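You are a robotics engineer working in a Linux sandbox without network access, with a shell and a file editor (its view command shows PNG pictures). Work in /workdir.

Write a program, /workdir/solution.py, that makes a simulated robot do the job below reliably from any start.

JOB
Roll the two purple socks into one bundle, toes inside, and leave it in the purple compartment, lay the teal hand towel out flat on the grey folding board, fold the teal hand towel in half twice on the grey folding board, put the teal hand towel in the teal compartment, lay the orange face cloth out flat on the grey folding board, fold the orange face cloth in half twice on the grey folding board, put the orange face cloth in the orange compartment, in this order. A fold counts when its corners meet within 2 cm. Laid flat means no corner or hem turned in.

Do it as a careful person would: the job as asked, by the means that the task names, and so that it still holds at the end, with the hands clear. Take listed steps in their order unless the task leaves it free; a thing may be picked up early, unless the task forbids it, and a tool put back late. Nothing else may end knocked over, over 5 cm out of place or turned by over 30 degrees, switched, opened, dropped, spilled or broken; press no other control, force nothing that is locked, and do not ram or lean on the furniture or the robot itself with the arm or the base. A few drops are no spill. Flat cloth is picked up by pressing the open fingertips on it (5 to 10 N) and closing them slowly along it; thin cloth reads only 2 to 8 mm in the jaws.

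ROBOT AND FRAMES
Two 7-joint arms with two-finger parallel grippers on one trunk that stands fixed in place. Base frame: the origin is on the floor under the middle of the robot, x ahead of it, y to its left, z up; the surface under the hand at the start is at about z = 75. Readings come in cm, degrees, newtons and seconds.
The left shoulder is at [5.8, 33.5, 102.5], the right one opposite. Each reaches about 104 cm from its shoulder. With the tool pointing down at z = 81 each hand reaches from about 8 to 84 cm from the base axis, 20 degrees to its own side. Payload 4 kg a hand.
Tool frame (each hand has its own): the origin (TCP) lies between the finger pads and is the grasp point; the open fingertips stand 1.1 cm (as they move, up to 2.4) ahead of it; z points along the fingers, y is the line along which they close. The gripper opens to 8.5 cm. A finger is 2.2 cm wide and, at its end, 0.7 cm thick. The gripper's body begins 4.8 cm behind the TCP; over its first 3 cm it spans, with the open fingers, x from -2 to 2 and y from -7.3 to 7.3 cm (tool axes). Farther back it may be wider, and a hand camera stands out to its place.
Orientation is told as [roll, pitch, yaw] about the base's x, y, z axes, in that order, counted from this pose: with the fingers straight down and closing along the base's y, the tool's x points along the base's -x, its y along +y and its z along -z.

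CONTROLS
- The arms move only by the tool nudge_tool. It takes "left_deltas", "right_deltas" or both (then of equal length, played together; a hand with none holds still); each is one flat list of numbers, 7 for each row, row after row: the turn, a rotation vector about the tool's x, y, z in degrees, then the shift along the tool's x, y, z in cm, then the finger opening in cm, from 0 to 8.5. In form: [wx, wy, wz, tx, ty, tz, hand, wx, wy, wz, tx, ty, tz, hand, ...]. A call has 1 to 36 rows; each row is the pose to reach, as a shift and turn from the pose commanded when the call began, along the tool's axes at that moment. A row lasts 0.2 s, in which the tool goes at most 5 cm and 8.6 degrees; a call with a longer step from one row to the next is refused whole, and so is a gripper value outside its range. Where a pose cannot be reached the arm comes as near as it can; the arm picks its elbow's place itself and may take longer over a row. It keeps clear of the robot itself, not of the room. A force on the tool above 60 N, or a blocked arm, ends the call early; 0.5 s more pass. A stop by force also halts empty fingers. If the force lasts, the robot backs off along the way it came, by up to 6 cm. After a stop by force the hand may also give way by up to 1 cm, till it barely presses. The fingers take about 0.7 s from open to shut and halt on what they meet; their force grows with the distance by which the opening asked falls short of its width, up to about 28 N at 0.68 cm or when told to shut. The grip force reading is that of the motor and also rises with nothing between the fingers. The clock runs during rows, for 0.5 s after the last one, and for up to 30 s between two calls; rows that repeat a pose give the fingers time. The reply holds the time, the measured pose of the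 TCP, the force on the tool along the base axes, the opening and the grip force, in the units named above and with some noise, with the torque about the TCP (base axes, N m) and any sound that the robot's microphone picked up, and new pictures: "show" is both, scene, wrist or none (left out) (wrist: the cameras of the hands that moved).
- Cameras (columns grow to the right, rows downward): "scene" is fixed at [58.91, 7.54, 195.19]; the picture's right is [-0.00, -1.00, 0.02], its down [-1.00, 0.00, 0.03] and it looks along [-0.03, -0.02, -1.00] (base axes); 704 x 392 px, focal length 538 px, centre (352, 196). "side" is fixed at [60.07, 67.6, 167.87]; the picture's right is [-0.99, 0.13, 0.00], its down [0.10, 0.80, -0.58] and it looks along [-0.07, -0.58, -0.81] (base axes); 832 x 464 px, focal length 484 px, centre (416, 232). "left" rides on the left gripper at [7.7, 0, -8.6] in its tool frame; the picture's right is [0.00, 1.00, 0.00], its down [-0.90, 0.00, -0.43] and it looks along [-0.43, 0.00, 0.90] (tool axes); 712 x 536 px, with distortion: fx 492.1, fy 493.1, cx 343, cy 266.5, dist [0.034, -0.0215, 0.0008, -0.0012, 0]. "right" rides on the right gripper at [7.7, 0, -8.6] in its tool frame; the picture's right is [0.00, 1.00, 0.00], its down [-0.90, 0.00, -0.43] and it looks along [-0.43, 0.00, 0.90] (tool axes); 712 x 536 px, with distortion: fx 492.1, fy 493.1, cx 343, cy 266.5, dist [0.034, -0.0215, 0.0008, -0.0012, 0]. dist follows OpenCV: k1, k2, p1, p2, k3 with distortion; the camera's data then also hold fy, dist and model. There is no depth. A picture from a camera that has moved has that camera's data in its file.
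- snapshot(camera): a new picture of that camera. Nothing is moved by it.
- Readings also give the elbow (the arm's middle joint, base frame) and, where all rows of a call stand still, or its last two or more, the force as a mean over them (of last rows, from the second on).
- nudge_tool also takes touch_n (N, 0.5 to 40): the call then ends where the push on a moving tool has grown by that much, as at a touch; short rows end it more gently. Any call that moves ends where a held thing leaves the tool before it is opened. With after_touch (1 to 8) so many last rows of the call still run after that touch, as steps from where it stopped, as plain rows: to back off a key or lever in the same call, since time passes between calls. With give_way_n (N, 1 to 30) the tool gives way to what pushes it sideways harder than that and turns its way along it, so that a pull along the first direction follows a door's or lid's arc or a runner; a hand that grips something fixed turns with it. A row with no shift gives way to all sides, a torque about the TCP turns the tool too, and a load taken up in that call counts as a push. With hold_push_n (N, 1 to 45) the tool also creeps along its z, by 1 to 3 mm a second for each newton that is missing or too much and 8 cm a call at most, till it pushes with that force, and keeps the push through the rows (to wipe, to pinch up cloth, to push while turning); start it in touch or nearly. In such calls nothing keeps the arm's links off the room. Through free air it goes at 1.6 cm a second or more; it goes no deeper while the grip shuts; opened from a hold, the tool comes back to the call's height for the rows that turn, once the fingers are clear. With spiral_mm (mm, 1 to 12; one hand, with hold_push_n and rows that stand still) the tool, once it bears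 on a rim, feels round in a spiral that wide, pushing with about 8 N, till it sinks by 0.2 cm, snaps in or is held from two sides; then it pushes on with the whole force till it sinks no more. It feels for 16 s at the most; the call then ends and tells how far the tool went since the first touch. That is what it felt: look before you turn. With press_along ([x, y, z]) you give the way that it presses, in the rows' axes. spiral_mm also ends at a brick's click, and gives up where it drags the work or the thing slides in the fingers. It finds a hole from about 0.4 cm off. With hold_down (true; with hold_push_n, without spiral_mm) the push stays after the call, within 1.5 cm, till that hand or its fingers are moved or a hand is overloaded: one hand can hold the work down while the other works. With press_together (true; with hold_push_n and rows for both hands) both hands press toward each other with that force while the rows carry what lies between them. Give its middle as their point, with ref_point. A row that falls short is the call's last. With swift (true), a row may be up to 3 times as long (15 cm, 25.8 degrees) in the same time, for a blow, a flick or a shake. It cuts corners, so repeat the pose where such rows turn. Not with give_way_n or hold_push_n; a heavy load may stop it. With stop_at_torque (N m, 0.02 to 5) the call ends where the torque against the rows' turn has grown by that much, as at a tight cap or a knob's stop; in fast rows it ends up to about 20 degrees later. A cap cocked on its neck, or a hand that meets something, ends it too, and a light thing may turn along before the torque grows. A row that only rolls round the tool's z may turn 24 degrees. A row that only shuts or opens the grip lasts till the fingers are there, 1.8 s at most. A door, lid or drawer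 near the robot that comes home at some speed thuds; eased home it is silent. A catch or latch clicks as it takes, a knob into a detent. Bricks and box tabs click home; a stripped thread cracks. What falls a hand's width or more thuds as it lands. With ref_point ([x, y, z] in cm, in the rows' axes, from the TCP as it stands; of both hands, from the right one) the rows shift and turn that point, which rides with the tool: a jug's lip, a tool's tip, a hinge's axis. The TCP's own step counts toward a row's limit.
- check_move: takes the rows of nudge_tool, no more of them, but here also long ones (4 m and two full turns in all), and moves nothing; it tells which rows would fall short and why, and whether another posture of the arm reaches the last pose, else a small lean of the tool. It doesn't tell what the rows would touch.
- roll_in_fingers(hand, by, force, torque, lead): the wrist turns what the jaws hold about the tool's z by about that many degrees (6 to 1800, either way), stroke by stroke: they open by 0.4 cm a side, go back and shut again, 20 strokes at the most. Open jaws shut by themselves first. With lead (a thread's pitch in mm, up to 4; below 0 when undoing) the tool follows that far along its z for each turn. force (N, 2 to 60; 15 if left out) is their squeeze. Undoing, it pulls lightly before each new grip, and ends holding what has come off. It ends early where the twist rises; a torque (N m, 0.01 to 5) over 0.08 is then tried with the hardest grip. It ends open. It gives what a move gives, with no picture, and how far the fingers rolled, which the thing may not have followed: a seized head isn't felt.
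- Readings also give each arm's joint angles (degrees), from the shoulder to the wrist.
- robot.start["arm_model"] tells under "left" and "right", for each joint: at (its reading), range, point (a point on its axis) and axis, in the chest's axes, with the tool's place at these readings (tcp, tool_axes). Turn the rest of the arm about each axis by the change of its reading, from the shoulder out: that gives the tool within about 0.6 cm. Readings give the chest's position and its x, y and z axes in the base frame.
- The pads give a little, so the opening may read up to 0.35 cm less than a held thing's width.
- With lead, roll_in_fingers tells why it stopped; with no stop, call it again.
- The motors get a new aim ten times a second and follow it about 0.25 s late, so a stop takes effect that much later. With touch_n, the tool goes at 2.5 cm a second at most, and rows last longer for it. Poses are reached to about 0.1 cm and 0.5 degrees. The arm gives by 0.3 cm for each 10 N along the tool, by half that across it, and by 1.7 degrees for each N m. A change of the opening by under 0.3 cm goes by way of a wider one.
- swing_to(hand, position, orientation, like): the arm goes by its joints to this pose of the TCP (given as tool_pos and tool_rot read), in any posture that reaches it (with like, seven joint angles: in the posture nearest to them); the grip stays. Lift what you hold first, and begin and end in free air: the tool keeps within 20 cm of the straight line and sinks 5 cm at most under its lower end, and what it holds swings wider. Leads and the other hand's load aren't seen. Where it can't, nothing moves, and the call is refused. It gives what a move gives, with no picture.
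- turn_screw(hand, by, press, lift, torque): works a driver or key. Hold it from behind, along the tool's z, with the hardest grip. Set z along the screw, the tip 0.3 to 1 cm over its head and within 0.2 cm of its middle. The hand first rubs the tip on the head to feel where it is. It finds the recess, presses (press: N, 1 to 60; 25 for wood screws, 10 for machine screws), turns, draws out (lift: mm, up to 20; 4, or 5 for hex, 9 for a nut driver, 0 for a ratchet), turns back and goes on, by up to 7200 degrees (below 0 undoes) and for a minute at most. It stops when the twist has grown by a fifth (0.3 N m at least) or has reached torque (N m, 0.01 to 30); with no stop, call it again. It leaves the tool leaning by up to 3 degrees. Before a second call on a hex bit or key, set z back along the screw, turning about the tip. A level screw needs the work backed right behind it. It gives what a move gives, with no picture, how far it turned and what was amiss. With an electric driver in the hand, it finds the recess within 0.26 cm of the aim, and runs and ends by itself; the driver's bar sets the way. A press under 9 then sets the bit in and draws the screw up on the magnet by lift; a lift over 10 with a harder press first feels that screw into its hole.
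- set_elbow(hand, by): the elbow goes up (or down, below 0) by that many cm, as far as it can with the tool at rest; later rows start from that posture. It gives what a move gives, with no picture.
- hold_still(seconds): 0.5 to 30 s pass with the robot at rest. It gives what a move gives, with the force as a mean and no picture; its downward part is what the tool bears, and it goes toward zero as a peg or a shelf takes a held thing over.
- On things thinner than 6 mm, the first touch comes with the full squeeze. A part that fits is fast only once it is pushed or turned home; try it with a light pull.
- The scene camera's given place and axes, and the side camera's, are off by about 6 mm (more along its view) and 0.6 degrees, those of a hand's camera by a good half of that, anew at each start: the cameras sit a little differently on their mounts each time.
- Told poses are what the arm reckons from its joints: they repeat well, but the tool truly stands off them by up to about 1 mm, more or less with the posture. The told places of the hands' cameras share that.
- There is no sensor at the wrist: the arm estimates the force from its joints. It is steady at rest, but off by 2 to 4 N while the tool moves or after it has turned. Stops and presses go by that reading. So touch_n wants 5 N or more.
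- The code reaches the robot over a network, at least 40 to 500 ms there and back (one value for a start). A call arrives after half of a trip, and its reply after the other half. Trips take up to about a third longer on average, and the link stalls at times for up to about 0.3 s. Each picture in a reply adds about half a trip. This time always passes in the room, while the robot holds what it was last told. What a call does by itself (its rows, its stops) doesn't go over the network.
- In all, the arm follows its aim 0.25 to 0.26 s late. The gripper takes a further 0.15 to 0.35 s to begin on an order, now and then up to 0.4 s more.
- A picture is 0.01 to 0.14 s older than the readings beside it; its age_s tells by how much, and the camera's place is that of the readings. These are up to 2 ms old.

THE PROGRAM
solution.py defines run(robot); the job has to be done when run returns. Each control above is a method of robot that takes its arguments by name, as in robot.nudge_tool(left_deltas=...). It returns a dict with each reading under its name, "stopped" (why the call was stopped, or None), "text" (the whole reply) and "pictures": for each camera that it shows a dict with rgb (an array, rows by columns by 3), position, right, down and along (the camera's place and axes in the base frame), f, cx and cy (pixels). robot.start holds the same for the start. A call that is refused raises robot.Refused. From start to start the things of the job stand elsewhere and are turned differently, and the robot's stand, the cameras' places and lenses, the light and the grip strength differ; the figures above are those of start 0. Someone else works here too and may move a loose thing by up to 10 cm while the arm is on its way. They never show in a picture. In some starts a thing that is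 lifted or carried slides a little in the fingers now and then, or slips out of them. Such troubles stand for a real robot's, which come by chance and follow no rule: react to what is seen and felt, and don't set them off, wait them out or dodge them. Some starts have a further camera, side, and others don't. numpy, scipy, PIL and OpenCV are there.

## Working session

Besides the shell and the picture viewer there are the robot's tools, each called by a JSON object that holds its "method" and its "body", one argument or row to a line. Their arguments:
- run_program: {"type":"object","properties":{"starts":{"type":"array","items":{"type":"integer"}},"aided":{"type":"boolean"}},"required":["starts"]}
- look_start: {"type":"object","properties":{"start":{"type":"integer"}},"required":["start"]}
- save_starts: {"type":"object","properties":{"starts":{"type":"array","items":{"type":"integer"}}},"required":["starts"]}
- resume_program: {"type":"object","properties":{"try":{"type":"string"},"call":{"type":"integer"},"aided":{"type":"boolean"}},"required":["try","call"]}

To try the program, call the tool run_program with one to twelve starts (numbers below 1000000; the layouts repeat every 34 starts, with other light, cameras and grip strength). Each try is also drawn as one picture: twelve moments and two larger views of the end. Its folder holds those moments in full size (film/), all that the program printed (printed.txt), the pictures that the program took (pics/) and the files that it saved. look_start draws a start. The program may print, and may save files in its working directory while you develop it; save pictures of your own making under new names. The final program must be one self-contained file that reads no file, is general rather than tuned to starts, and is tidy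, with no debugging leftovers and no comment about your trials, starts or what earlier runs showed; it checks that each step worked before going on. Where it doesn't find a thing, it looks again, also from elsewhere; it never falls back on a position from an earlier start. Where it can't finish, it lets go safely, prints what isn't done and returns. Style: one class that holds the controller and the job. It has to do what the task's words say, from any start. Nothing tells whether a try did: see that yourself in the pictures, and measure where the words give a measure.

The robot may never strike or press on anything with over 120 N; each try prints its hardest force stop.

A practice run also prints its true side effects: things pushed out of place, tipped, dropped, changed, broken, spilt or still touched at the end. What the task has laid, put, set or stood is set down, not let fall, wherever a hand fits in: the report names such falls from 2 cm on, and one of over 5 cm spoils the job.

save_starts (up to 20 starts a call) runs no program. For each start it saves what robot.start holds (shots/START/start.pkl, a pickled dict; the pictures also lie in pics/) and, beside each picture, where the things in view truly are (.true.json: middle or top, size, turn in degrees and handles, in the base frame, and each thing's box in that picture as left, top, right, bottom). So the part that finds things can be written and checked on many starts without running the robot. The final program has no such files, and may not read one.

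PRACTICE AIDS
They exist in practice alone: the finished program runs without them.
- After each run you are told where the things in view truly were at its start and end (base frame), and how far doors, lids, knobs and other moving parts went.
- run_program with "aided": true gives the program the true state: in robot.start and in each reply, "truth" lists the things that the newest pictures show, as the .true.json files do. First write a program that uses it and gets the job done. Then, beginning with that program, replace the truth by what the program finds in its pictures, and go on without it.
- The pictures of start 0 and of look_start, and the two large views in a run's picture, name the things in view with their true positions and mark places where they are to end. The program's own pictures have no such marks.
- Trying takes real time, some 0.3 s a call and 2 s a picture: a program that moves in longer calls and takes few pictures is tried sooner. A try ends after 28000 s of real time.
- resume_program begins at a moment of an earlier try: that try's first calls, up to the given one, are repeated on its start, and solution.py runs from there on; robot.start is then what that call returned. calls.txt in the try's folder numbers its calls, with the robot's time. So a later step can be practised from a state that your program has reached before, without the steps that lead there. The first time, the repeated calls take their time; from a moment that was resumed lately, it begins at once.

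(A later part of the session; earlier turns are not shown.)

```bash
cd /workdir/dev; cat c_see.py d_socks.py
```

```text
    # Pictures

    def camera(self, name, corrected=True):
        """A camera's last picture with its place and axes (right, down, along) in the board's frame."""
        picture = self.state['pictures'][name]
        axes = self.axes.T @ np.stack([picture[k] for k in ('right', 'down', 'along')], 1)
        place = self.local(*picture['position'])
        if corrected and name in self.mount:
            place, axes = self.remounted(place, axes, self.mount[name])
        return picture, place, axes

    @staticmethod
    def remounted(place, axes, error):
        return place + axes @ error[:3], axes @ Rotation.from_rotvec(error[3:], degrees=True).as_matrix()

    def sample(self, name, points, corrected=True):
        """What a camera shows at these points: log colour, and how steeply each is seen (0 where it isn't)."""
        picture, place, axes = self.camera(name, corrected)
        rays = (points - place).astype('f4')
        x, y, depth = np.moveaxis(rays @ axes.astype('f4'), -1, 0)
        x, y = (np.clip(k / np.maximum(depth, 1e-3), -3, 3) for k in (x, y))
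        r2 = x * x + y * y
        seen = (depth > 1) & (r2 < 2.5)
        if name in HANDS:
            seen &= (y < 0.09) | (np.abs(x) < 0.27) & (self.grip[name] > 8)
        if 'dist' in picture:
            k1, k2, p1, p2, k3 = map(float, picture['dist'])
            q = 1 + r2 * (k1 + r2 * (k2 + r2 * k3))
            x, y = x * q + 2 * p1 * x * y + p2 * (r2 + 2 * x * x), y * q + p1 * (r2 + 2 * y * y) + 2 * p2 * x * y
        col, row = picture['cx'] + picture['f'] * x, picture['cy'] + picture.get('fy', picture['f']) * y
        height, width = picture['rgb'].shape[:2]
        seen &= (col > 1) & (col < width - 2) & (row > 1) & (row < height - 2)
        smooth = cv2.GaussianBlur(picture['rgb'].astype('f4'), (0, 0), 0.7)
        colour = np.log(cv2.remap(smooth, col.astype('f4'), row.astype('f4'), cv2.INTER_LINEAR) + 4)
        return colour - self.white.get(name, 0), seen * -rays[..., 2] / np.linalg.norm(rays, axis=-1)

    def chart(self, cameras, z, anew=True):
        """Join the cameras' last pictures into one plan of the table at height z, with the mat's grey as zero."""
        if anew:
            self.plan, self.steep, self.crease = np.zeros(GRID.shape, 'f4'), np.zeros(U.shape, 'f4'), np.zeros(U.shape, 'f4')
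        for name in cameras:
            colour, steep = self.sample(name, GRID + z * UP)
            better, both = steep > self.steep, (np.minimum(steep, self.steep) > 0.7)
            if area(both) > 50:
                colour += np.median(self.plan[both] - colour[both])
            self.plan[better] = colour[better]
            self.crease[better] = ndimage.gaussian_gradient_magnitude(colour.mean(-1), 1.0)[better] / CELL
            self.steep = np.maximum(self.steep, steep)
        self.seen = self.steep > 0

    def tints(self):
        r, g, b = np.moveaxis(cv2.GaussianBlur(self.plan, (0, 0), 0.8), -1, 0)
        return r - g, b - g, g

    def coloured(self, colour):
        """Where the plan shows the colour of the socks or of one of the cloths."""
        red, blue, light = self.tints()
        if colour == 'purple':
            mask = (red + blue > 0.3) & (red > 0.05) & (blue > 0.12)
        elif colour == 'orange':
            mask = (red - blue > np.where(ON_MAT, 0.5, 0.8)) & (red > 0.2)
        else:
            mask = (red < -0.2) & (blue > -0.25)
        mask = morph(mask & self.seen & (light > -2.2), cv2.MORPH_OPEN, 0.15)
        if colour == 'teal' and mask.any():
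            total, weight = (cv2.blur(k.astype('f4'), (41, 41)) for k in (light * mask, mask))
            mask |= morph(mask, cv2.MORPH_CLOSE, 1.5) & (light > total / (weight + 1e-6) + 0.12)
        return mask

    def eye(self, hand, target, height):
        """A pose from which the hand's camera looks at target, from straight above if the arm reaches."""
        target, yaw = at(target, 0), 90 * SIDE[hand]
        outward = heading(target - self.shoulder(hand))
        for lean in sorted(range(-30, 66, 3), key=abs):
            axes = tilt(outward, lean) @ attitude(yaw, 25.5, -yaw)
            point = target - axes @ (height * CAMERA_AIM + CAMERA)
            if self.reaches(hand, point, axes):
                break
        return point, axes, OPEN

    def park(self, hand):
        return self.eye(hand, vec(np.clip(self.local(52, 0, 0)[0], -12, 0), 33 * SIDE[hand]), 38)

    def look(self, z, targets=(vec(-2, 18), vec(-2, -18)), height=39.0):
        """Chart the board with both hands' cameras."""
        self.travel({h: self.eye(h, target, height) for h, target in zip(HANDS, targets)}, show='wrist')
        self.need_pictures(HANDS)
        self.chart(HANDS, z)

    def look_at(self, hand, target, z, height=36.0, anew=True):
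        """Chart a place with one hand's camera; the other hand makes room."""
        poses = {h: self.eye(h, target, height) if h == hand else self.park(h) for h in HANDS}
        self.travel(poses, show='wrist')
        self.need_pictures([hand])
        self.chart([hand], z, anew)

    def need_pictures(self, cameras):
        pictures = dict(self.state.get('pictures') or {})
        for name in cameras:
            if name not in pictures:
                pictures.update(self.call('snapshot', camera=name)['pictures'])
        self.state['pictures'] = pictures

    def moved(self, hands, colour, mask):
        """Whether the hands' cameras show a thing to lie otherwise than in mask."""
        self.need_pictures(hands)
        self.chart(hands, 0.6)
        near = np.zeros(U.shape, bool)
        for h in hands:
            near |= np.linalg.norm(GRID - at(self.tip(h), 0), axis=-1) < 8
        return area(morph((self.coloured(colour) != mask) & near & self.seen, cv2.MORPH_OPEN, 0.8)) > 6

    # Finding the board and the compartments

    def survey(self):
        for hand in HANDS:
            if self.wound_up(hand):
                self.swing(hand, self.pos(hand), self.rot(hand))
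        self.state['pictures'] = self.robot.start['pictures']
        if not self.spot_board():
            for hand in HANDS:
                self.swing(hand, vec(38, 48 * SIDE[hand], 108), attitude(45 * SIDE[hand]))
            self.state['pictures'] = {}
            self.need_pictures(self.robot.start['pictures'])
            if not self.spot_board():
                raise GaveUp('the folding board was not found')
        self.touch_board()
        self.calibrate()

    def spot_board(self):
        """Find roughly, by the fixed cameras, a grey oblong with purple on it and wood round it."""
        x, y = np.meshgrid(np.arange(0, 130, 0.5), np.arange(-110, 130, 0.5), indexing='ij')
        fixed = [name for name in self.state['pictures'] if name not in HANDS]
        warm, purple = np.zeros(x.shape, 'f4'), np.zeros(x.shape, 'f4')
        for name in fixed:
            colour, steep = self.sample(name, np.stack([x, y, 0 * x + 76], -1))
            r, g, b = np.moveaxis(colour, -1, 0)
            warm += (r - b > 0.2) * (steep > 0) / len(fixed)
            purple += (r + b - 2 * g > 0.3) * (b > g) * (steep > 0) / len(fixed)
        best = (0.0,)
        dx, dy = np.meshgrid(*[np.arange(-32, 32.1, 0.5)] * 2, indexing='ij')
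        for yaw in range(-88, 90, 2):
            c, s, _ = way(yaw)
            out = np.maximum(np.abs(dx * c + dy * s) - MAT[0], np.abs(dy * c - dx * s) - MAT[1]) + 0.5
            ring, brim, inside = ((k / k.sum()).astype('f4') for k in ((out > 0) & (out < 2.5), (out <= 0) & (out > -2.5), out <= 0))
            score = cv2.filter2D(warm, -1, ring - brim - inside) + cv2.filter2D(purple, -1, inside)
            k = np.unravel_index(np.argmax(score), score.shape)
            best = max(best, (float(score[k]), x[k], y[k], yaw))
        self.spot_score = best[0]
        if best[0] < 0.45:
            return False
        self.origin, self.axes = vec(best[1], best[2], 76), turn(UP, best[3])
        for name in fixed:
            self.balance(name)
        self.chart(fixed[:1], 0)
        return True

    def balance(self, name):
        """Take the colour in which a camera shows the mat as its white."""
        self.white.pop(name, None)
        colour, steep = self.sample(name, GRID[::5, ::5])
        r, g, b = np.moveaxis(colour, -1, 0)
        grey = ON_MAT[::5, ::5] & (steep > 0) & (np.abs(r + b - 2 * g) < 0.15) & (r - b < 0.15) & (g > 4)
        if grey.sum() > 50:
            self.white[name] = np.median(colour[grey], 0)

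    def touch_board(self):
        """Feel the board's height on a bare spot."""
        bare = ndimage.distance_transform_edt(ON_MAT & ~self.coloured('purple')) * CELL
        hand = self.nearer_hand(0 * UP)
        spot = GRID.reshape(-1, 3)[np.argmax(np.minimum(bare, 5) - 0.01 * np.linalg.norm(GRID - self.shoulder(hand), axis=-1))]
        point, axes = self.fit(hand, spot + 2.5 * UP, attitude(90 * SIDE[hand]))
        self.travel({h: (point + 2 * UP, axes, 0) if h == hand else self.park(h) for h in HANDS})
        self.move({hand: [(point,), (), ()]})
        if not self.move({hand: [(point - 6 * UP,)]}, step=0.3, touch_n=7):
            self.move({hand: [()] * 4}, hold_push_n=5)
            self.origin[2] += (self.pos(hand) - over(0 * UP, self.rot(hand), 0))[2]

    def mat_edges(self, hand):
        """Rays, in the camera's axes, to the mat's edges: for each edge its normal and the rays."""
        _, place, axes = self.camera(hand, False)
        across, found = np.arange(-3, 3.01, 0.05), []
        for k in range(4):
            normal, along = way(90 * k), way(90 * k + 90)
            feet = MAT[k % 2] * normal + np.arange(3 - MAT[1 - k % 2], MAT[1 - k % 2] - 3, 0.5)[:, None] * along
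            colour, steep = self.sample(hand, feet[:, None] + across[:, None] * normal, False)
            warmth = ndimage.gaussian_filter1d(colour[..., 0] - colour[..., 2], 1.0, axis=1)
            points = []
            for foot, profile, seen in zip(feet, warmth, steep > 0):
                i = np.argmax(profile > 0.28)
                if 12 < i < len(across) - 8 and seen[i - 12:i + 8].all() and np.abs(profile[i - 12:i - 6]).max() < 0.1:
                    points.append(foot + np.interp(0.28, profile[i - 1:i + 1], across[i - 1:i + 1]) * normal)
            if len(points) > 8:
                found.append((hand, place, axes, k, (np.array(points) - place) @ axes))
        return found

    def calibrate(self):
        """Fit the board's place and the mounting errors of the hands' cameras to the mat's edges in several views."""
        edges = []
        for view in range(3):
            if view == 0:
                poses = {h: self.eye(h, vec(-2, 16 * SIDE[h]), 39) for h in HANDS}
            else:
                poses = {h: (*self.fit(h, vec((-1, -12)[view - 1], 17 * SIDE[h], 18), attitude((180, 20)[view - 1] * SIDE[h]), OPEN), OPEN)
                         for h in HANDS}
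            self.travel(poses, show='wrist')
            self.need_pictures(HANDS)
            for h in HANDS:
                if view == 0:
                    self.balance(h)
                edges += self.mat_edges(h)
        if len({edge[3] for edge in edges}) < 4:
            raise GaveUp('the edges of the folding board were not found')

        def misfit(x):
            parts = [np.r_[8 * (x[3:5] - MAT), x[5:]] * 0.28]
            for hand, place, axes, k, rays in edges:
                place, axes = self.remounted(place, axes, x[5:11] if hand == 'left' else x[11:])
                rays = rays @ axes.T
                hits = place - rays * place[2] / rays[:, 2:]
                parts.append((hits - at(x, 0)) @ way(90 * k + x[2]) - x[3 + k % 2])
            return np.concatenate(parts)

        self.fitted = optimize.least_squares(misfit, np.r_[0, 0, 0, MAT, np.zeros(12)], loss='soft_l1', f_scale=0.08)
        x = self.fitted.x
        self.mount = {'left': x[5:11], 'right': x[11:]}
        self.origin, self.axes = self.origin + self.axes @ at(x, 0), self.axes @ turn(UP, x[2])

    def compartments(self):
        """The floors of the three compartments in the plan, by colour."""
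        red, blue, light = self.tints()
        floors = {'purple': (red + blue > 0.35) & (blue > 0.15), 'teal': (red < -0.3) & (blue > -0.25),
                  'orange': (red - blue > 1.0)}
        found = {}
        for colour, mask in floors.items():
            for part in blobs(morph(mask & self.seen & ~AT_BOARD, cv2.MORPH_OPEN, 0.5), 100):
                _, size, _ = cv2.minAreaRect(outline(part)[:, :2].astype('f4'))
                if area(part) > 0.8 * size[0] * size[1]:
                    found.setdefault(colour, []).append(box(part))
        return found

    def find_sorter(self):
        """Find the three compartments that lie side by side: by a fixed camera or a hand's, then from close by."""
        def side_by_side():
            found = self.compartments()
            for purple in found.get('purple', []):
                near = {c: min(found[c], key=lambda k: length(k.mean(0) - purple.mean(0))) for c in found}
                if len(near) == 3 and all(length(k.mean(0) - purple.mean(0)) < 24 for k in near.values()):
                    return near
            return None

        self.need_pictures(['scene'])
        self.balance('scene')
        self.chart(['scene'], FLOOR)
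        rough = side_by_side()
        places = [(np.min(list(rough.values()), (0, 1)) + np.max(list(rough.values()), (0, 1))) / 2] if rough else []
        for place in places + [vec(0, -42, 0), vec(0, 42, 0)]:
            hand = self.nearer_hand(place)
            for u in (-8.5, 8.5):
                self.look_at(hand, place + vec(u, 2 * SIDE[hand], 0), FLOOR, 40, anew=u < 0)
            self.bins = side_by_side() or rough
            if self.bins:
                return
        raise GaveUp('the compartments were not found')

    # Socks

    @staticmethod
    def sock_ends(mask):
        """The toe and the cuff of a sock: for each the middle of the end and the direction into the sock."""
        points, ends = GRID[mask][::3], []
        end = points.mean(0)
        for _ in range(2):
            end = points[np.argmax(np.linalg.norm(points - end, axis=1))]
            near = points[np.linalg.norm(points - end, axis=1) < 17]
            inward = unit(near.mean(0) - end)
            for _ in range(5):
                depth = (near - end) @ inward
                first, second = (near[np.abs(depth - k) < 1.5].mean(0) for k in (6, 12))
                inward = unit(second - first)
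            depth = (near - first) @ inward
            ends.append((np.sum(depth < depth.min() + 2), first + depth.min() * inward, inward))
        return [end[1:] for end in sorted(ends, key=lambda end: end[0])]

    def stack_socks(self):
        """Lay the farther sock on the nearer one; gives the toe end and the heading of the foot."""
        for _ in range(5):
            self.look(0.3)
            purple = self.coloured('purple')
            socks = blobs(purple & AT_BOARD, 120)
            if not socks:
                continue
            if len(socks) == 1:
                toe, _ = self.sock_ends(socks[0])
                return toe[0], heading(toe[1])
            lower, upper = sorted(socks[:2], key=lambda mask: U[mask].mean())
            carry = GRID[lower].mean(0) - GRID[upper].mean(0)
            moves = []
            for source, goal, depth in zip(self.sock_ends(upper), self.sock_ends(lower), (5.5, 2.5)):
                aside = 2.6 * np.sign(np.cross(source[1], carry)[2])
                places = [end + depth * inward + aside * np.cross(UP, inward) for end, inward in (source, goal)]
                moves.append((*places, heading(source[1]), wrap(heading(goal[1]) - heading(source[1]))))
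            moves = dict(zip(HANDS, sorted(moves, key=lambda m: -m[0][1])))
            grips = {h: (at(source, 0.3), attitude(self.wrist_yaw(h, along + 90, 180)), 2.5, 0 * UP)
                     for h, (source, _, along, _) in moves.items()}
            if self.pinch(grips, ('purple', purple)):
                paths = {}
                for h, (_, goal, _, twist) in moves.items():
                    axes = turn(UP, twist) @ grips[h][1]
                    paths[h] = [(self.pos(h) + 4 * UP,), self.fit(h, at(goal, 4.2), axes), self.fit(h, at(goal, 1.0), axes)]
                self.move(paths, step=2.5)
            self.let_go(HANDS)
        raise GaveUp('the socks could not be laid on each other')

    def roll_socks(self, rear, course):
        """Turn the toe end over and over toward the cuffs; gives the bundle's place and the heading of the last turn."""
        hand = 'left' if way(course)[1] > 0 else 'right'
        anchor, turns = vec(np.clip(self.local(56, 0, 0)[0], -9, -4), -6 * SIDE[hand], 0), 0
        for _ in range(14):
            def square(course, lean=0.0):
                return attitude(course + 90 * SIDE[hand], lean, course + 180)

            view = at(rear + 4 * way(course) + 1.5 * way(course + 90 * SIDE[hand]), 15)
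            self.travel({h: (*self.fit(h, view, square(course)), OPEN) if h == hand else self.park(h) for h in HANDS}, show='wrist')
            self.need_pictures([hand])
            self.chart([hand], 0.8)
            socks = blobs(self.coloured('purple') & AT_BOARD, 20)
            if not socks:
                self.look(0.8)
                socks = blobs(self.coloured('purple') & AT_BOARD, 20)
                if not socks:
                    break
            points, ahead, across = GRID[socks[0]], way(course), way(course + 90)
            near = points[np.linalg.norm(points - rear, axis=1) < 6 + max(6, np.linalg.norm(points - rear, axis=1).min())] - rear
            depth = near @ ahead
            rear = rear + np.percentile(depth, 1) * ahead + (near[depth < np.percentile(depth, 1) + 3] @ across).mean() * across
            reach, width = 4.5 + 0.5 * turns, min(4.5 + 0.4 * turns, 7.5)
            hinge = rear + reach * ahead
            onward = (np.abs(np.linalg.norm(points - hinge, axis=1) - 7) < 1) & ((points - hinge) @ ahead > 2)
            if np.percentile((points - rear) @ ahead, 99) < reach + 4:
                return points.mean(0), course
            bend = np.clip(wrap(heading(points[onward].mean(0) - hinge) - course), -25, 25) if onward.sum() > 100 else 0.0
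            if not self.pinch({hand: (rear + (width / 2 - 1) * ahead, square(course), width, 0 * UP)}, push=6):
                self.let_go([hand])
                continue
            back = -np.clip((hinge - anchor) @ ahead, 0, reach) * ahead if abs(course) < 80 else 0 * UP
            held, hinge, onto = self.tip(hand) + back, hinge + back, way(course + bend)
            self.move({hand: [(self.pos(hand) + back + 1.2 * UP,),
                              self.fit(hand, at(0.6 * held + 0.4 * hinge, 0.6 * reach), square(course)),
                              self.fit(hand, at(hinge + 0.5 * onto, reach - 0.5), square(course + bend / 2, 8)),
                              self.fit(hand, at(hinge + (reach - 2) * onto, 0.5 + 0.3 * turns), square(course + bend, 15)), ()]}, step=2)
            self.let_go([hand], self.state[hand + '_opening'] + 2, 0.25 * UP, 3 * onto)
            rear, course, turns = hinge, course + bend, turns + 1
        raise GaveUp('the socks could not be rolled up')

    def stow_socks(self, place, course):
        """Carry the bundle to its compartment and set it down on its loose end."""
        goal = self.bins['purple'].mean(0)
        for _ in range(4):
            hand = self.nearer_hand(place, goal)
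            self.look_at(hand, place, 2.0, 32)
            purple = self.coloured('purple')
            parts = blobs(purple & AT_BOARD, 20)
            if not parts:
                continue
            place = GRID[parts[0]].mean(0)
            yaw = self.wrist_yaw(hand, course + 90, 180)
            if not self.pinch({hand: (at(place, 0.3), attitude(yaw), OPEN, 0 * UP)}, push=5):
                self.let_go([hand], OPEN)
                continue
            twist = wrap(90 - course, 0, 180)
            axes, trail = attitude(yaw + twist), way(course + twist)
            self.move({hand: [(self.pos(hand) + 8 * UP,), self.fit(hand, at(goal + 4 * trail, 8), axes),
                              self.fit(hand, at(goal + 2.5 * trail, 3.5), axes), self.fit(hand, at(goal, FLOOR + 0.4), axes), ()]}, step=3)
            self.let_go([hand], 7.0)
            self.look_at(hand, goal + vec(0, 4 * SIDE[hand], 0), 0.5, 30)
            return
        raise GaveUp('the sock bundle could not be put in its compartment')
```

```bash
cd /workdir/dev; cat e_cloth.py
```

```text
    # Laying a cloth flat

    def cloth(self, colour):
        """The mask of the cloth where it lies on the board, or None."""
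        parts = blobs(self.coloured(colour) & AT_BOARD, 40)
        return parts[0] if parts else None

    def corners(self, colour, mask):
        """The pointed places of an outline, each with the chance that it is one of the cloth's own corners.

        An own corner is square, lies far out, has plain cloth behind it and no deep shadow beside it, as a fold has.
        """
        rim, found = outline(mask), []
        creases = GRID[morph(mask, cv2.MORPH_ERODE, 0.5) & (self.crease > 0.3)]
        unseen = GRID[morph(mask, cv2.MORPH_DILATE, 0.3) & ~(self.seen & AT_BOARD)]
        tangent, light = np.roll(rim, -4, 0) - np.roll(rim, 4, 0), ndimage.gaussian_filter(self.plan.mean(-1), 0.7)
        outward = np.cross(tangent / (np.linalg.norm(tangent, axis=1)[:, None] + 1e-9), UP)
        shade = light[cell(rim + 0.2 * outward)] - light[cell(rim + 0.9 * outward)]
        ahead, behind = np.roll(rim, -18, 0) - rim, np.roll(rim, 18, 0) - rim
        angles = np.degrees(np.arctan2(np.cross(ahead, behind)[:, 2], (ahead * behind).sum(1))) % 360
        middle = GRID[mask].mean(0)
        for i in np.flatnonzero((angles == ndimage.minimum_filter1d(angles, 31, mode='wrap')) & (angles < 140)):
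            around, beside = np.roll(rim, -i, 0) - rim[i], np.roll(shade, -i)
            edges = [unit(around[s * 28] - around[s * 6]) for s in (1, -1)]
            spread, point = (abs(wrap(heading(a) - heading(b))) for a, b in (edges, around[[5, -5]]))
            plain = np.sort(np.r_[np.linalg.norm(creases - rim[i], axis=1), [6.0] * 9])[8]
            cut = (np.linalg.norm(unseen - rim[i], axis=1) < 1.5).any()
            odds = (0.86 + 0.56 * min(plain, 3.5) + 5.5 * length(rim[i] - middle) / np.hypot(*CLOTH_SIZE[colour]) - 1.3 * cut
                    - 0.011 * abs(spread - 86) - 0.035 * point - 1.8 * (np.median(beside[12:42]) + np.median(beside[-42:-12])))
            found.append({'index': i, 'place': rim[i], 'inward': unit(edges[0] + edges[1]), 'plain': plain, 'held': False,
                          'hems': [heading(around[s * 50] - around[s * 6]) for s in (1, -1)], 'merit': 1 / (1 + np.exp(-odds))})
        return found

    def fetch(self, colour):
        """Lift the cloth out of the tray, or from where it lies, and trail it onto the board."""
        for attempt in range(5):
            place = self.find_heap(colour)
            if place is None:
                continue
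            hand = self.nearer_hand(place)
            self.look_at(hand, place + vec(0, 6 * SIDE[hand], 0), 0.5, 34)
            shown = self.coloured(colour)
            parts = [m for m in blobs(shown, 40) if length(GRID[m].mean(0) - place) < 15]
            if not parts:
                continue
            points = GRID[morph(parts[0], cv2.MORPH_ERODE, 2.6 + 0.5 * attempt)]
            if not len(points):
                continue
            spot = points[np.argmax(points @ way(heading(-at(np.sign(points.mean(0)), 0))))]
            if self.pinch({hand: (at(spot, FLOOR + 0.6), attitude(90 * SIDE[hand]), 4.0, 0 * UP)}, (colour, shown)):
                self.trail(hand, colour)
                return
            self.let_go([hand])
        raise GaveUp(f'the {colour} cloth could not be picked up')

    def find_heap(self, colour):
        """Roughly where a cloth lies away from the board and the compartments."""
        sorter = np.mean(list(self.bins.values()), (0, 1))
        elsewhere = np.linalg.norm(GRID - sorter, axis=-1) > 27
        hand = self.nearer_hand(-sorter)
        self.look_at(hand, vec(0, 41 * SIDE[hand], 0), 0.5, 40)
        parts = blobs(self.coloured(colour) & elsewhere, 40)
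        return GRID[parts[0]].mean(0) if parts else None

    def trail(self, hand, colour):
        """Let the cloth hang from one hand, then lay it across the board, low end first."""
        other = HANDS[hand == 'left']
        self.travel({other: self.park(other)})
        hang, side = np.hypot(*CLOTH_SIZE[colour]) - 4, SIDE[hand]
        axes, start = attitude(90 * side, 20, -90 * side), self.tip(hand)
        end = min(hang / 2 - 1, 17.0)
        path = [at(start, max(start[2], 18)), vec(-2, start[1], hang), vec(-2, (end - hang + 5) * side, hang + 1)]
        laying = [vec(-2, (end - hang + 7) * side, hang - 6), vec(-2, (end - 6) * side, 7), vec(-2, end * side, 1.2)]
        self.move({hand: [self.fit(hand, p, axes) for p in path] + [(), ()] + [self.fit(hand, p, axes) for p in laying]})
        self.last_held, self.missed = [self.tip(hand)], []
        self.let_go([hand], 4.0)

    def misses(self, place):
        return sum(length(place - p) < 4 for p in self.missed)

    def pick_pair(self, colour, mask):
        """Two corners by which to hang the cloth, at best the ends of a long edge; and whether that edge lies free."""
        rim, (long, short) = outline(mask), CLOTH_SIZE[colour]
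        corners = [c for c in self.corners(colour, mask) if -MAT[0] - 3 < c['place'][0] < MAT[0] + 1]
        nearly_flat = area(mask) > 0.78 * long * short
        for place in self.last_held if corners and not nearly_flat else []:
            corner = min(corners, key=lambda c: length(c['place'] - place) - 3 * c['merit'])
            corner['held'] |= length(corner['place'] - place) < 7
        curtain = len(self.last_held) == 2
        diagonal = curtain and length(self.last_held[0] - self.last_held[1]) > long - 2
        best = (-np.inf, None)
        for one in corners:
            for other in corners:
                chord = other['place'] - one['place']
                span, along = length(chord), unit(chord)
                arc = np.roll(rim, -one['index'], 0)[:(other['index'] - one['index']) % len(rim)]
                if length(chord + 4.2 * (other['inward'] - one['inward'])) < 14 or 2 * len(arc) > len(rim):
                    continue
                misfit, held = abs(0.1 * len(arc) - long), one['held'] + other['held']
                edge = misfit < 4 and np.abs(np.cross(arc - one['place'], along)[:, 2]).max() < 4.5
                score = (0, 0.6 * diagonal, -4)[held] - 0.14 * min(misfit, 15) - 2.5 * np.clip(span - long - nearly_flat, 0, 2)
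                score += 2.3 * curtain * along[1] ** 2 - 0.9 * (long > short + 5 and abs(span - short) < 2.5)
                for corner, course in ((one, heading(chord)), (other, heading(-chord))):
                    score += 3 * corner['merit'] - 0.03 * min([45] + [abs(wrap(hem - course)) for hem in corner['hems']])
                    score -= 1.5 * self.misses(corner['place']) + 0.25 * nearly_flat * max(4.5 - corner['plain'], 0)
                if score > best[0]:
                    best = score, (one, other, edge)
        return best[1]

    def edge_grip(self, point, inward, yaw, depth, cant, sideways=None):
        """A grip with one finger off the cloth's edge at point and the other on the cloth."""
        spare = 0.9
        axes = tilt(heading(inward), cant) @ attitude(yaw, 0 if sideways is None else 12, 0 if sideways is None else heading(sideways))
        return at(point + (depth - spare) / 2 * inward, 0.25), axes, depth + spare, (depth + spare) / 2 * inward

    def spread(self, colour, one, other, edge):
        """Hang the cloth taut between both hands and lay it down like a curtain."""
        long, short = CLOTH_SIZE[colour]
        inward = heading(other['place'] - one['place']) + 90
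        held = dict(zip(HANDS, sorted((one, other), key=lambda c: -c['place'][1])))
        line, grips = heading(held['left']['place'] - held['right']['place']), {}
        for h, corner in held.items():
            yaw, along, misses = line - 90 + 90 * SIDE[h], line + 90 + 90 * SIDE[h], self.misses(corner['place'])
            bend = min((wrap(hem - along) for hem in corner['hems']), key=abs)
            if edge and corner['merit'] > 0.6 and corner['plain'] > 3.5 and abs(bend) < 30 and not misses:
                grips[h] = self.edge_grip(corner['place'] + 1.6 * way(along + bend), way(inward + bend), yaw + bend, 2.4, 4, way(along + bend))
            else:
                spot = corner['place'] + (4.2 + 0.7 * misses) * corner['inward']
                grips[h] = at(spot, 0.6), attitude(yaw, 12, along), min(4.8 + 1.5 * misses, 8), 0 * UP
        gap = length(grips['left'][0] - grips['right'][0])
        for h, (tip, axes, width, shift) in grips.items():
            grips[h] = tip, tilt(line + 90 + 90 * SIDE[h], np.clip(3 * (20 - gap), 0, 18)) @ axes, width, shift

        def carry(*stations, **options):
            return self.move({h: [self.fit(h, centre + SIDE[h] * span / 2 * way(line),
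                                           attitude(line - 90 + 90 * SIDE[h], np.clip(72 - 3 * span, 12, 30), line + 90 + 90 * SIDE[h]))
                                  for centre, line, span in stations] + [()] for h in HANDS}, **options)

        if self.pinch(grips, (colour, self.coloured(colour))):
            self.move({h: [(self.pos(h) + 3 * UP,), (), ()] for h in HANDS}, step=1.5)
        if not all(map(self.holds, HANDS)):
            self.missed += [held[h]['place'] for h in HANDS if not self.holds(h)]
            self.move({h: [(self.pos(h) - np.clip(self.tip(h)[2] - 1.5, 0, 2.5) * self.holds(h) * UP,)] for h in HANDS})
            self.let_go(HANDS, 4.5)
            return
        centre, span = (self.tip('left') + self.tip('right')) / 2, max(length(self.tip('left') - self.tip('right')) - 2, 14)
        hang, v = short - 1.5 if edge else short + 5, np.clip(self.local(60, 0, 0)[1], long / 2 - 19.5, 19.5 - long / 2) * 0.7
        high = vec(4, v, hang + 6)
        carry((at(centre, 9), line, span), ((at(centre, 9) + high) / 2, (line + 90) / 2, span), (high, 90, span))
        most = long - 2.5 if edge else np.hypot(long, short) - 5
        if all(map(self.holds, HANDS)) and most > span:
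            self.move({h: [(self.pos(h) + vec(0, SIDE[h] * (most - span) / 2, 0),)] for h in HANDS}, step=0.4, touch_n=5, retries=0)
        span = length(self.tip('left') - self.tip('right'))
        self.note('span', span)
        for h in HANDS:
            if self.holds(h) and not all(map(self.holds, HANDS)):
                self.trail(h, colour)
                return
        end = -12.5 if edge else -11.0
        profile = ((11.5, hang + 5), (11.5, hang), (-2.5, 9.5), (end + 2, 2.6), (end, 0.7))
        carry(*[(vec(u, v, z), 90, min(span - 1, 36)) for u, z in profile], step=3)
        self.last_held, self.missed = [vec(end, v + SIDE[h] * span / 2, 0) for h in HANDS], []
        self.let_go(HANDS, 3.6, vec(-1.8, 0, 0))

    def lies_flat(self, colour, mask):
        """Whether the cloth shows whole with sharp corners, square to the board, long side across, and all on the board."""
        long, short = CLOTH_SIZE[colour]
        corners, rim = box(mask), outline(mask)
        sides = np.linalg.norm(corners - np.roll(corners, -1, 0), axis=1)
        blunt = []
        for corner in corners:
            around = np.roll(rim, -np.argmin(np.linalg.norm(rim - corner, axis=1)), 0) - corner
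            blunt.append(abs(wrap(heading(around[22]) - heading(around[-22]))))
        self.note('sides', sides, area(mask), np.array(blunt), corners[:, :2].ravel())
        return (area(mask) > 0.955 * long * short and np.abs(sides - (long, short, long, short)).max() < 1.4 and max(blunt) < 112
                and abs(wrap(heading(corners[0] - corners[1]) - 90)) < 12 and corners[:, 0].max() < 15
                and (np.abs(corners[:, :2]) < np.add(MAT, 0.6)).all())

    def flatten(self, colour):
        """Spread the cloth until it lies flat; gives its corners."""
        for _ in range(30):
            self.look(0.5)
            mask = self.cloth(colour)
            if mask is None:
                self.fetch(colour)
            elif self.lies_flat(colour, mask):
                self.last_held, self.missed = [], []
                return box(mask)
            else:
                pair = self.pick_pair(colour, mask)
                if pair is None or len(self.missed) > 3:
                    self.shake_out(colour, mask)
                else:
                    self.spread(colour, *pair)
        raise GaveUp(f'the {colour} cloth could not be laid flat')

    def shake_out(self, colour, mask):
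        """Lift the cloth by one corner and trail it anew."""
        corner = max(self.corners(colour, mask), key=lambda c: c['merit'] - 0.4 * self.misses(c['place']) - 0.1 * max(c['place'][0] - 13, 0))
        misses = self.misses(corner['place'])
        spot = corner['place'] + (4.2 + 0.7 * misses) * corner['inward']
        hand = self.nearer_hand(spot, 0 * UP)
        other = HANDS[hand == 'left']
        self.travel({other: self.park(other)})
        if self.pinch({hand: (at(spot, 0.6), attitude(90 * SIDE[hand]), min(4.8 + 1.5 * misses, 8), 0 * UP)}):
            self.trail(hand, colour)
        else:
            self.missed.append(corner['place'])
            self.let_go([hand], 4.5)
```

```bash
cd /workdir/dev; cat f_fold.py g_job.py
```

```text
    # Folding

    def top_corner(self, mask, corner, outward):
        """The corner of the uppermost layer, bounded by the shadows along its hems, near a corner of the outline."""
        near = mask & (np.linalg.norm(GRID - corner, axis=-1) < 11)
        crease = ndimage.gaussian_filter(self.crease, 1.0)
        plain = near & (crease < np.median(crease[near]) + 0.125)
        middle = blobs(morph(plain, cv2.MORPH_OPEN, 1.3), 5)
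        if not middle:
            return corner - 5 * outward
        points = GRID[ndimage.binary_dilation(middle[0], iterations=12, mask=plain)]
        return points[np.argmax(points @ outward)] + 0.4 * outward

    def layer_corners(self, mask, expected, drag, outward):
        """Where the corners of a pile of layers lie, the lowest first.

        The uppermost is seen; the others follow it by their shares in drag, and are bounded by the outline.
        outward holds the two directions in which the pile's corner faces.
        """
        rim, diagonal = outline(mask), unit(outward.sum(0))
        corner = rim[np.argmax(rim @ diagonal)]
        layers = expected + np.outer(drag, self.top_corner(mask, corner, diagonal) - expected[-1])
        for direction in outward:
            reach, out = np.max(rim[np.linalg.norm(rim - corner, axis=1) < 3.0] @ direction) - 0.1, layers @ direction
            bounded = np.minimum(out[:-1], reach)
            if reach > out.max() + 0.6:
                bounded[np.argmax(out[:-1])] = reach - 0.2
            layers[:-1] += np.outer(bounded - out[:-1], direction)
        return layers

    def turn_over(self, grips, goals, cant, height):
        """Carry the held edges in an arc to their goals and brush them down; whether they stayed in the fingers."""
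        carry, release = {}, {}
        for h, goal in goals.items():
            start = at(self.tip(h), 0)
            course, rise = unit(goal - start), length(goal - start) / 2
            level = tilt(heading(course), -cant) @ grips[h][1]
            carry[h] = [self.fit(h, start + f * (goal - start) + (z * rise + f * height) * UP, tilt(heading(course), -cant * f) @ level)
                        for f, z in ((0.08, 0.3), (0.3, 0.72), (0.55, 0.82), (0.8, 0.52), (0.95, 0.16), (1, 0))] + [()]
            point, axes = self.fit(h, at(goal + 4.2 * course, height - 0.2), level, 5.0)
            release[h] = [(None, None, 5.0), (), (), (point, axes), (point + 0.5 * course + 2 * UP,), (point + 6 * UP,)]
        self.move(carry, step=2.5)
        held = all(map(self.holds, goals))
        self.note('put')
        self.move(release, step=2.2)
        return held

    def stroke(self, strokes, z):
        """Slide the upper layers along with closed fingertips; strokes: for each hand the corner, its facing and its shift."""
        poses = {}
        for h, (corner, outward, shift) in strokes.items():
            spot = corner - (3.2 + 4 * (outward @ shift < -0.7) * (np.abs(outward @ shift) > 0.7 * length(shift))) @ outward
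            poses[h] = self.fit(h, at(spot, z), attitude(90 * SIDE[h], 12 * (len(strokes) - 1), -90 * SIDE[h]))
        self.travel({h: (poses[h][0] + 4 * UP, poses[h][1], 0) if h in poses else self.park(h) for h in HANDS})
        self.move({h: [poses[h]] for h in poses}, step=1.5)
        self.move({h: [()] * 4 + [(self.pos(h) + shift + 0.5 * unit(shift),), (), ()] for h, (_, _, shift) in strokes.items()},
                  step=0.4, hold_push_n=self.P['push'])
        self.move({h: [(self.pos(h) + 1 * UP,), (self.pos(h) + 6 * UP,)] for h in poses})

    def fold_first(self, colour, flat, lead):
        """Bring the two far corners onto the near ones, shifted by lead; whether both were held all the way."""
        grips, goals = {}, {}
        for h, (far, near, far_other, near_other) in zip(HANDS, (flat[[3, 0, 2, 1]], flat[[2, 1, 3, 0]])):
            inward, along = unit(near - far), unit(far_other - far)
            grips[h] = self.edge_grip(far + 1.6 * along, inward, wrap(heading(inward) - 180) + 90 * SIDE[h], 2.7, 4, along)
            goals[h] = near + lead + 1.6 * unit(near_other - near) - 3.1 * inward
        if not self.pinch(grips, (colour, self.coloured(colour))):
            self.let_go(HANDS)
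            return False
        self.note('pinched')
        return self.turn_over(grips, goals, 4, 1.7)

    def true_up_first(self, colour, flat, lead):
        """Stroke the halved cloth till its corners meet; gives the pair of corners at each end, or None."""
        pairs = [np.array([corner, corner]) for corner in flat[:2]]
        for strokes_left in range(4, -1, -1):
            self.look(1.0, (flat[0] + vec(2, -1.5, 0), flat[1] + vec(2, 1.5, 0)), 36)
            mask = self.cloth(colour)
            if mask is None or not self.has_size(mask, colour, (1, 0.5)):
                return None
            strokes = {}
            for k, h in enumerate(HANDS):
                lower, upper = pairs[k] = self.layer_corners(mask, pairs[k], (0, 1), facing(flat, k))
                if length(lower + lead - upper) > (0.7 if strokes_left > 2 else 1.0):
                    strokes[h] = upper, facing(flat, k), lower + lead - upper
            gap = max(map(widest, pairs))
            self.note('first', np.array(pairs)[..., :2].ravel(), gap)
            if gap > 6:
                return None
            if not strokes or not strokes_left:
                return pairs if gap < 1.9 else None
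            self.stroke(strokes, 0.9)

    def has_size(self, mask, colour, shares):
        """Whether a mask is an oblong whose sides are about these shares of the cloth's."""
        corners, sides = box(mask), np.multiply(CLOTH_SIZE[colour], shares)
        found = np.linalg.norm(corners - np.roll(corners, -1, 0), axis=1).reshape(2, 2).mean(0)
        return np.abs(found - sides).max() < 3.5 and area(mask) > 0.85 * np.prod(found)

    def fold_second(self, colour, flat, pairs, stay):
        """Bring one end of the halved cloth onto the other (stay: 0 where the left end stays, 1 for the right)."""
        way_of, hand, other = self.P['second'], HANDS[1 - stay], HANDS[stay]
        ends = [pair.mean(0) - way_of['aside'] * facing(flat, k)[0] for k, pair in enumerate(pairs)]
        inward = unit(ends[stay] - ends[1 - stay])
        start, goal = (ends[k] + ((pairs[k][0] - ends[k]) @ inward) * inward for k in (1 - stay, stay))
        grips = {hand: self.edge_grip(start, inward, wrap(heading(inward) + 90, 150 * SIDE[hand], 180), 3.6, 8)}
        shown = self.coloured(colour)
        self.travel({other: self.park(other)})
        if not self.pinch(grips, (colour, shown)):
            self.let_go([hand])
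            return False
        self.note('pinched')
        self.turn_over(grips, {hand: goal - 2.6 * inward}, 8, 2.6)
        return True

    def true_up_second(self, colour, flat, pairs, stay):
        """Stroke the quartered cloth till its four corners meet; gives the widest gap between them."""
        hand, outward = HANDS[stay], facing(flat, stay)
        lower, upper = pairs[stay]
        skew = (facing(flat, 1 - stay) @ (pairs[1 - stay][1] - pairs[1 - stay][0]) + (0, 1.85)) @ outward
        layers, drag = np.array([lower, upper, lower + skew, lower]), (0, 0, 1, 1)
        shifts = [vec(a, b) @ outward for a in np.arange(-4, 4.1, 0.2) for b in np.arange(-4, 4.1, 0.2)]

        def drag_of(shift):
            return DRAG_OUT if shift @ outward[1] > -0.3 else DRAG_BACK

        for strokes_left in range(2, -1, -1):
            self.look_at(hand, lower - (2, 3) @ outward, 1.6, 36)
            mask = self.cloth(colour)
            if mask is None or not self.has_size(mask, colour, (0.5, 0.5)):
                return np.inf
            layers = self.layer_corners(mask, layers, drag, outward)
            shift = min(shifts, key=lambda s: widest(layers + np.outer(drag_of(s), s)) + 0.1 * length(s))
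            gap, drag = widest(layers), drag_of(shift)
            self.note('second', layers[:, :2].ravel(), gap, shift)
            if gap < 1.3 or gap > 6 or widest(layers + np.outer(drag, shift)) > gap - 0.3 or not strokes_left:
                return gap
            self.stroke({hand: (layers[-1], outward, shift)}, 1.9)

    def fold(self, colour, flat, stay):
        """Fold the flat cloth in half twice; gives the widest gap between its corners."""
        lead = 0.9 * facing(flat, stay)[1]
        if not self.fold_first(colour, flat, lead):
            return np.inf
        for _ in range(3):
            pairs = self.true_up_first(colour, flat, lead)
            if pairs is None:
                break
            if self.fold_second(colour, flat, pairs, stay):
                return self.true_up_second(colour, flat, pairs, stay)
        return np.inf

    # Putting a cloth away

    def view_compartment(self, colour):
        """Chart a compartment from above, following it if the sorter has been moved."""
        hand = self.nearer_hand(self.bins[colour].mean(0))
        self.look_at(hand, self.bins[colour].mean(0) + vec(0, 5 * SIDE[hand], 0), FLOOR + 0.7, 42)

    def stow_cloth(self, colour, stay):
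        """Take the folded cloth by its four corners together, carry it hanging and lay it in its compartment."""
        way_of, hand = self.P['stow'], HANDS[stay]
        for _ in range(3):
            mask = self.cloth(colour)
            if mask is None or not self.has_size(mask, colour, (0.5, 0.5)):
                return False
            packet = box(mask)
            outward = facing(packet, stay)
            inward = -unit(outward.sum(0))
            spot, yaw = packet[stay] + way_of['depth'] * inward, wrap(heading(inward), 150 * SIDE[hand], 180)
            if self.pinch({hand: (at(spot, 0.2), attitude(yaw), way_of['width'], 0 * UP)}, (colour, self.coloured(colour)), push=way_of['push']):
                break
            self.let_go([hand], OPEN)
            self.look_at(hand, packet[stay] - (2, 3) @ outward, 1.6, 36)
        else:
            return False
        self.note('pinched')
        walls, tail = self.bins[colour], packet[2 + stay] - spot
        twist = wrap(heading(facing(walls, stay)[0]) - heading(outward[0]))
        spare = max(length(walls[0] - walls[1]) - length(packet[0] - packet[1]) - 6, 0) / 2
        goal = walls.mean(0) + turn(UP, twist) @ (spot - packet.mean(0)) + (0.3, spare) @ facing(walls, stay)
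        hang, swerve = length(tail), 0.7 * wrap(heading(tail) - heading(inward))
        lifting = [at(spot + f * tail, z * hang) for f, z in ((0.02, 0.25), (0.2, 0.6), (0.5, 0.9))] + [at(spot + 0.6 * tail, hang + 4)]
        self.move({hand: [self.fit(hand, p, attitude(yaw)) for p in lifting] + [()]}, step=2, show='both')
        self.note('hanging')
        tail, axes = turn(UP, twist) @ tail, attitude(yaw + twist + swerve)
        if self.holds(hand):
            self.move({hand: [self.fit(hand, at(goal + 0.75 * tail, hang + 4), axes), ()]}, step=2)
        if self.holds(hand):
            laying = ((0.75, 0.95), (0.45, 0.72), (0.22, 0.45), (0.08, 0.2), (0, 0))
            self.move({hand: [self.fit(hand, at(goal + f * tail, FLOOR + 0.4 + z * hang), axes) for f, z in laying] + [()]}, step=2, show='both')
        held = self.holds(hand)
        self.note('put')
        self.let_go([hand], way_of['open'])
        self.view_compartment(colour)
        return held

    # The job

    def put_socks_away(self):
        self.stow_socks(*self.roll_socks(*self.stack_socks()))

    def put_cloth_away(self, colour):
        stay = HANDS.index(self.nearer_hand(self.bins[colour].mean(0)))
        for tries_left in range(3, -1, -1):
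            gap = self.fold(colour, self.flatten(colour), stay)
            if gap < (self.P['accept'] if tries_left else 4) and self.stow_cloth(colour, stay):
                return
        raise GaveUp(f'the {colour} cloth could not be folded and put in its compartment')

    def clear_hands(self):
        """Set down on the board whatever is held and take both hands out of the way."""
        holding = [h for h in HANDS if self.holds(h)]
        if holding:
            self.move({h: [self.fit(h, vec(-4, 10 * SIDE[h], z), self.rot(h)) for z in (max(self.tip(h)[2], 10), 2)] for h in holding})
            self.let_go(holding, 6.0)
        self.travel({h: self.park(h) for h in HANDS})

    def run(self):
        left = ['the purple socks', 'the teal hand towel', 'the orange face cloth']
        try:
            self.survey()
            self.find_sorter()
            self.put_socks_away()
            left.pop(0)
            for colour in CLOTH_SIZE:
                self.put_cloth_away(colour)
                left.pop(0)
        except (GaveUp, self.robot.Refused) as trouble:
            print(f'Stopped: {trouble}. Not done: {", ".join(left)}.')
        if self.bins:
            self.clear_hands()
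```

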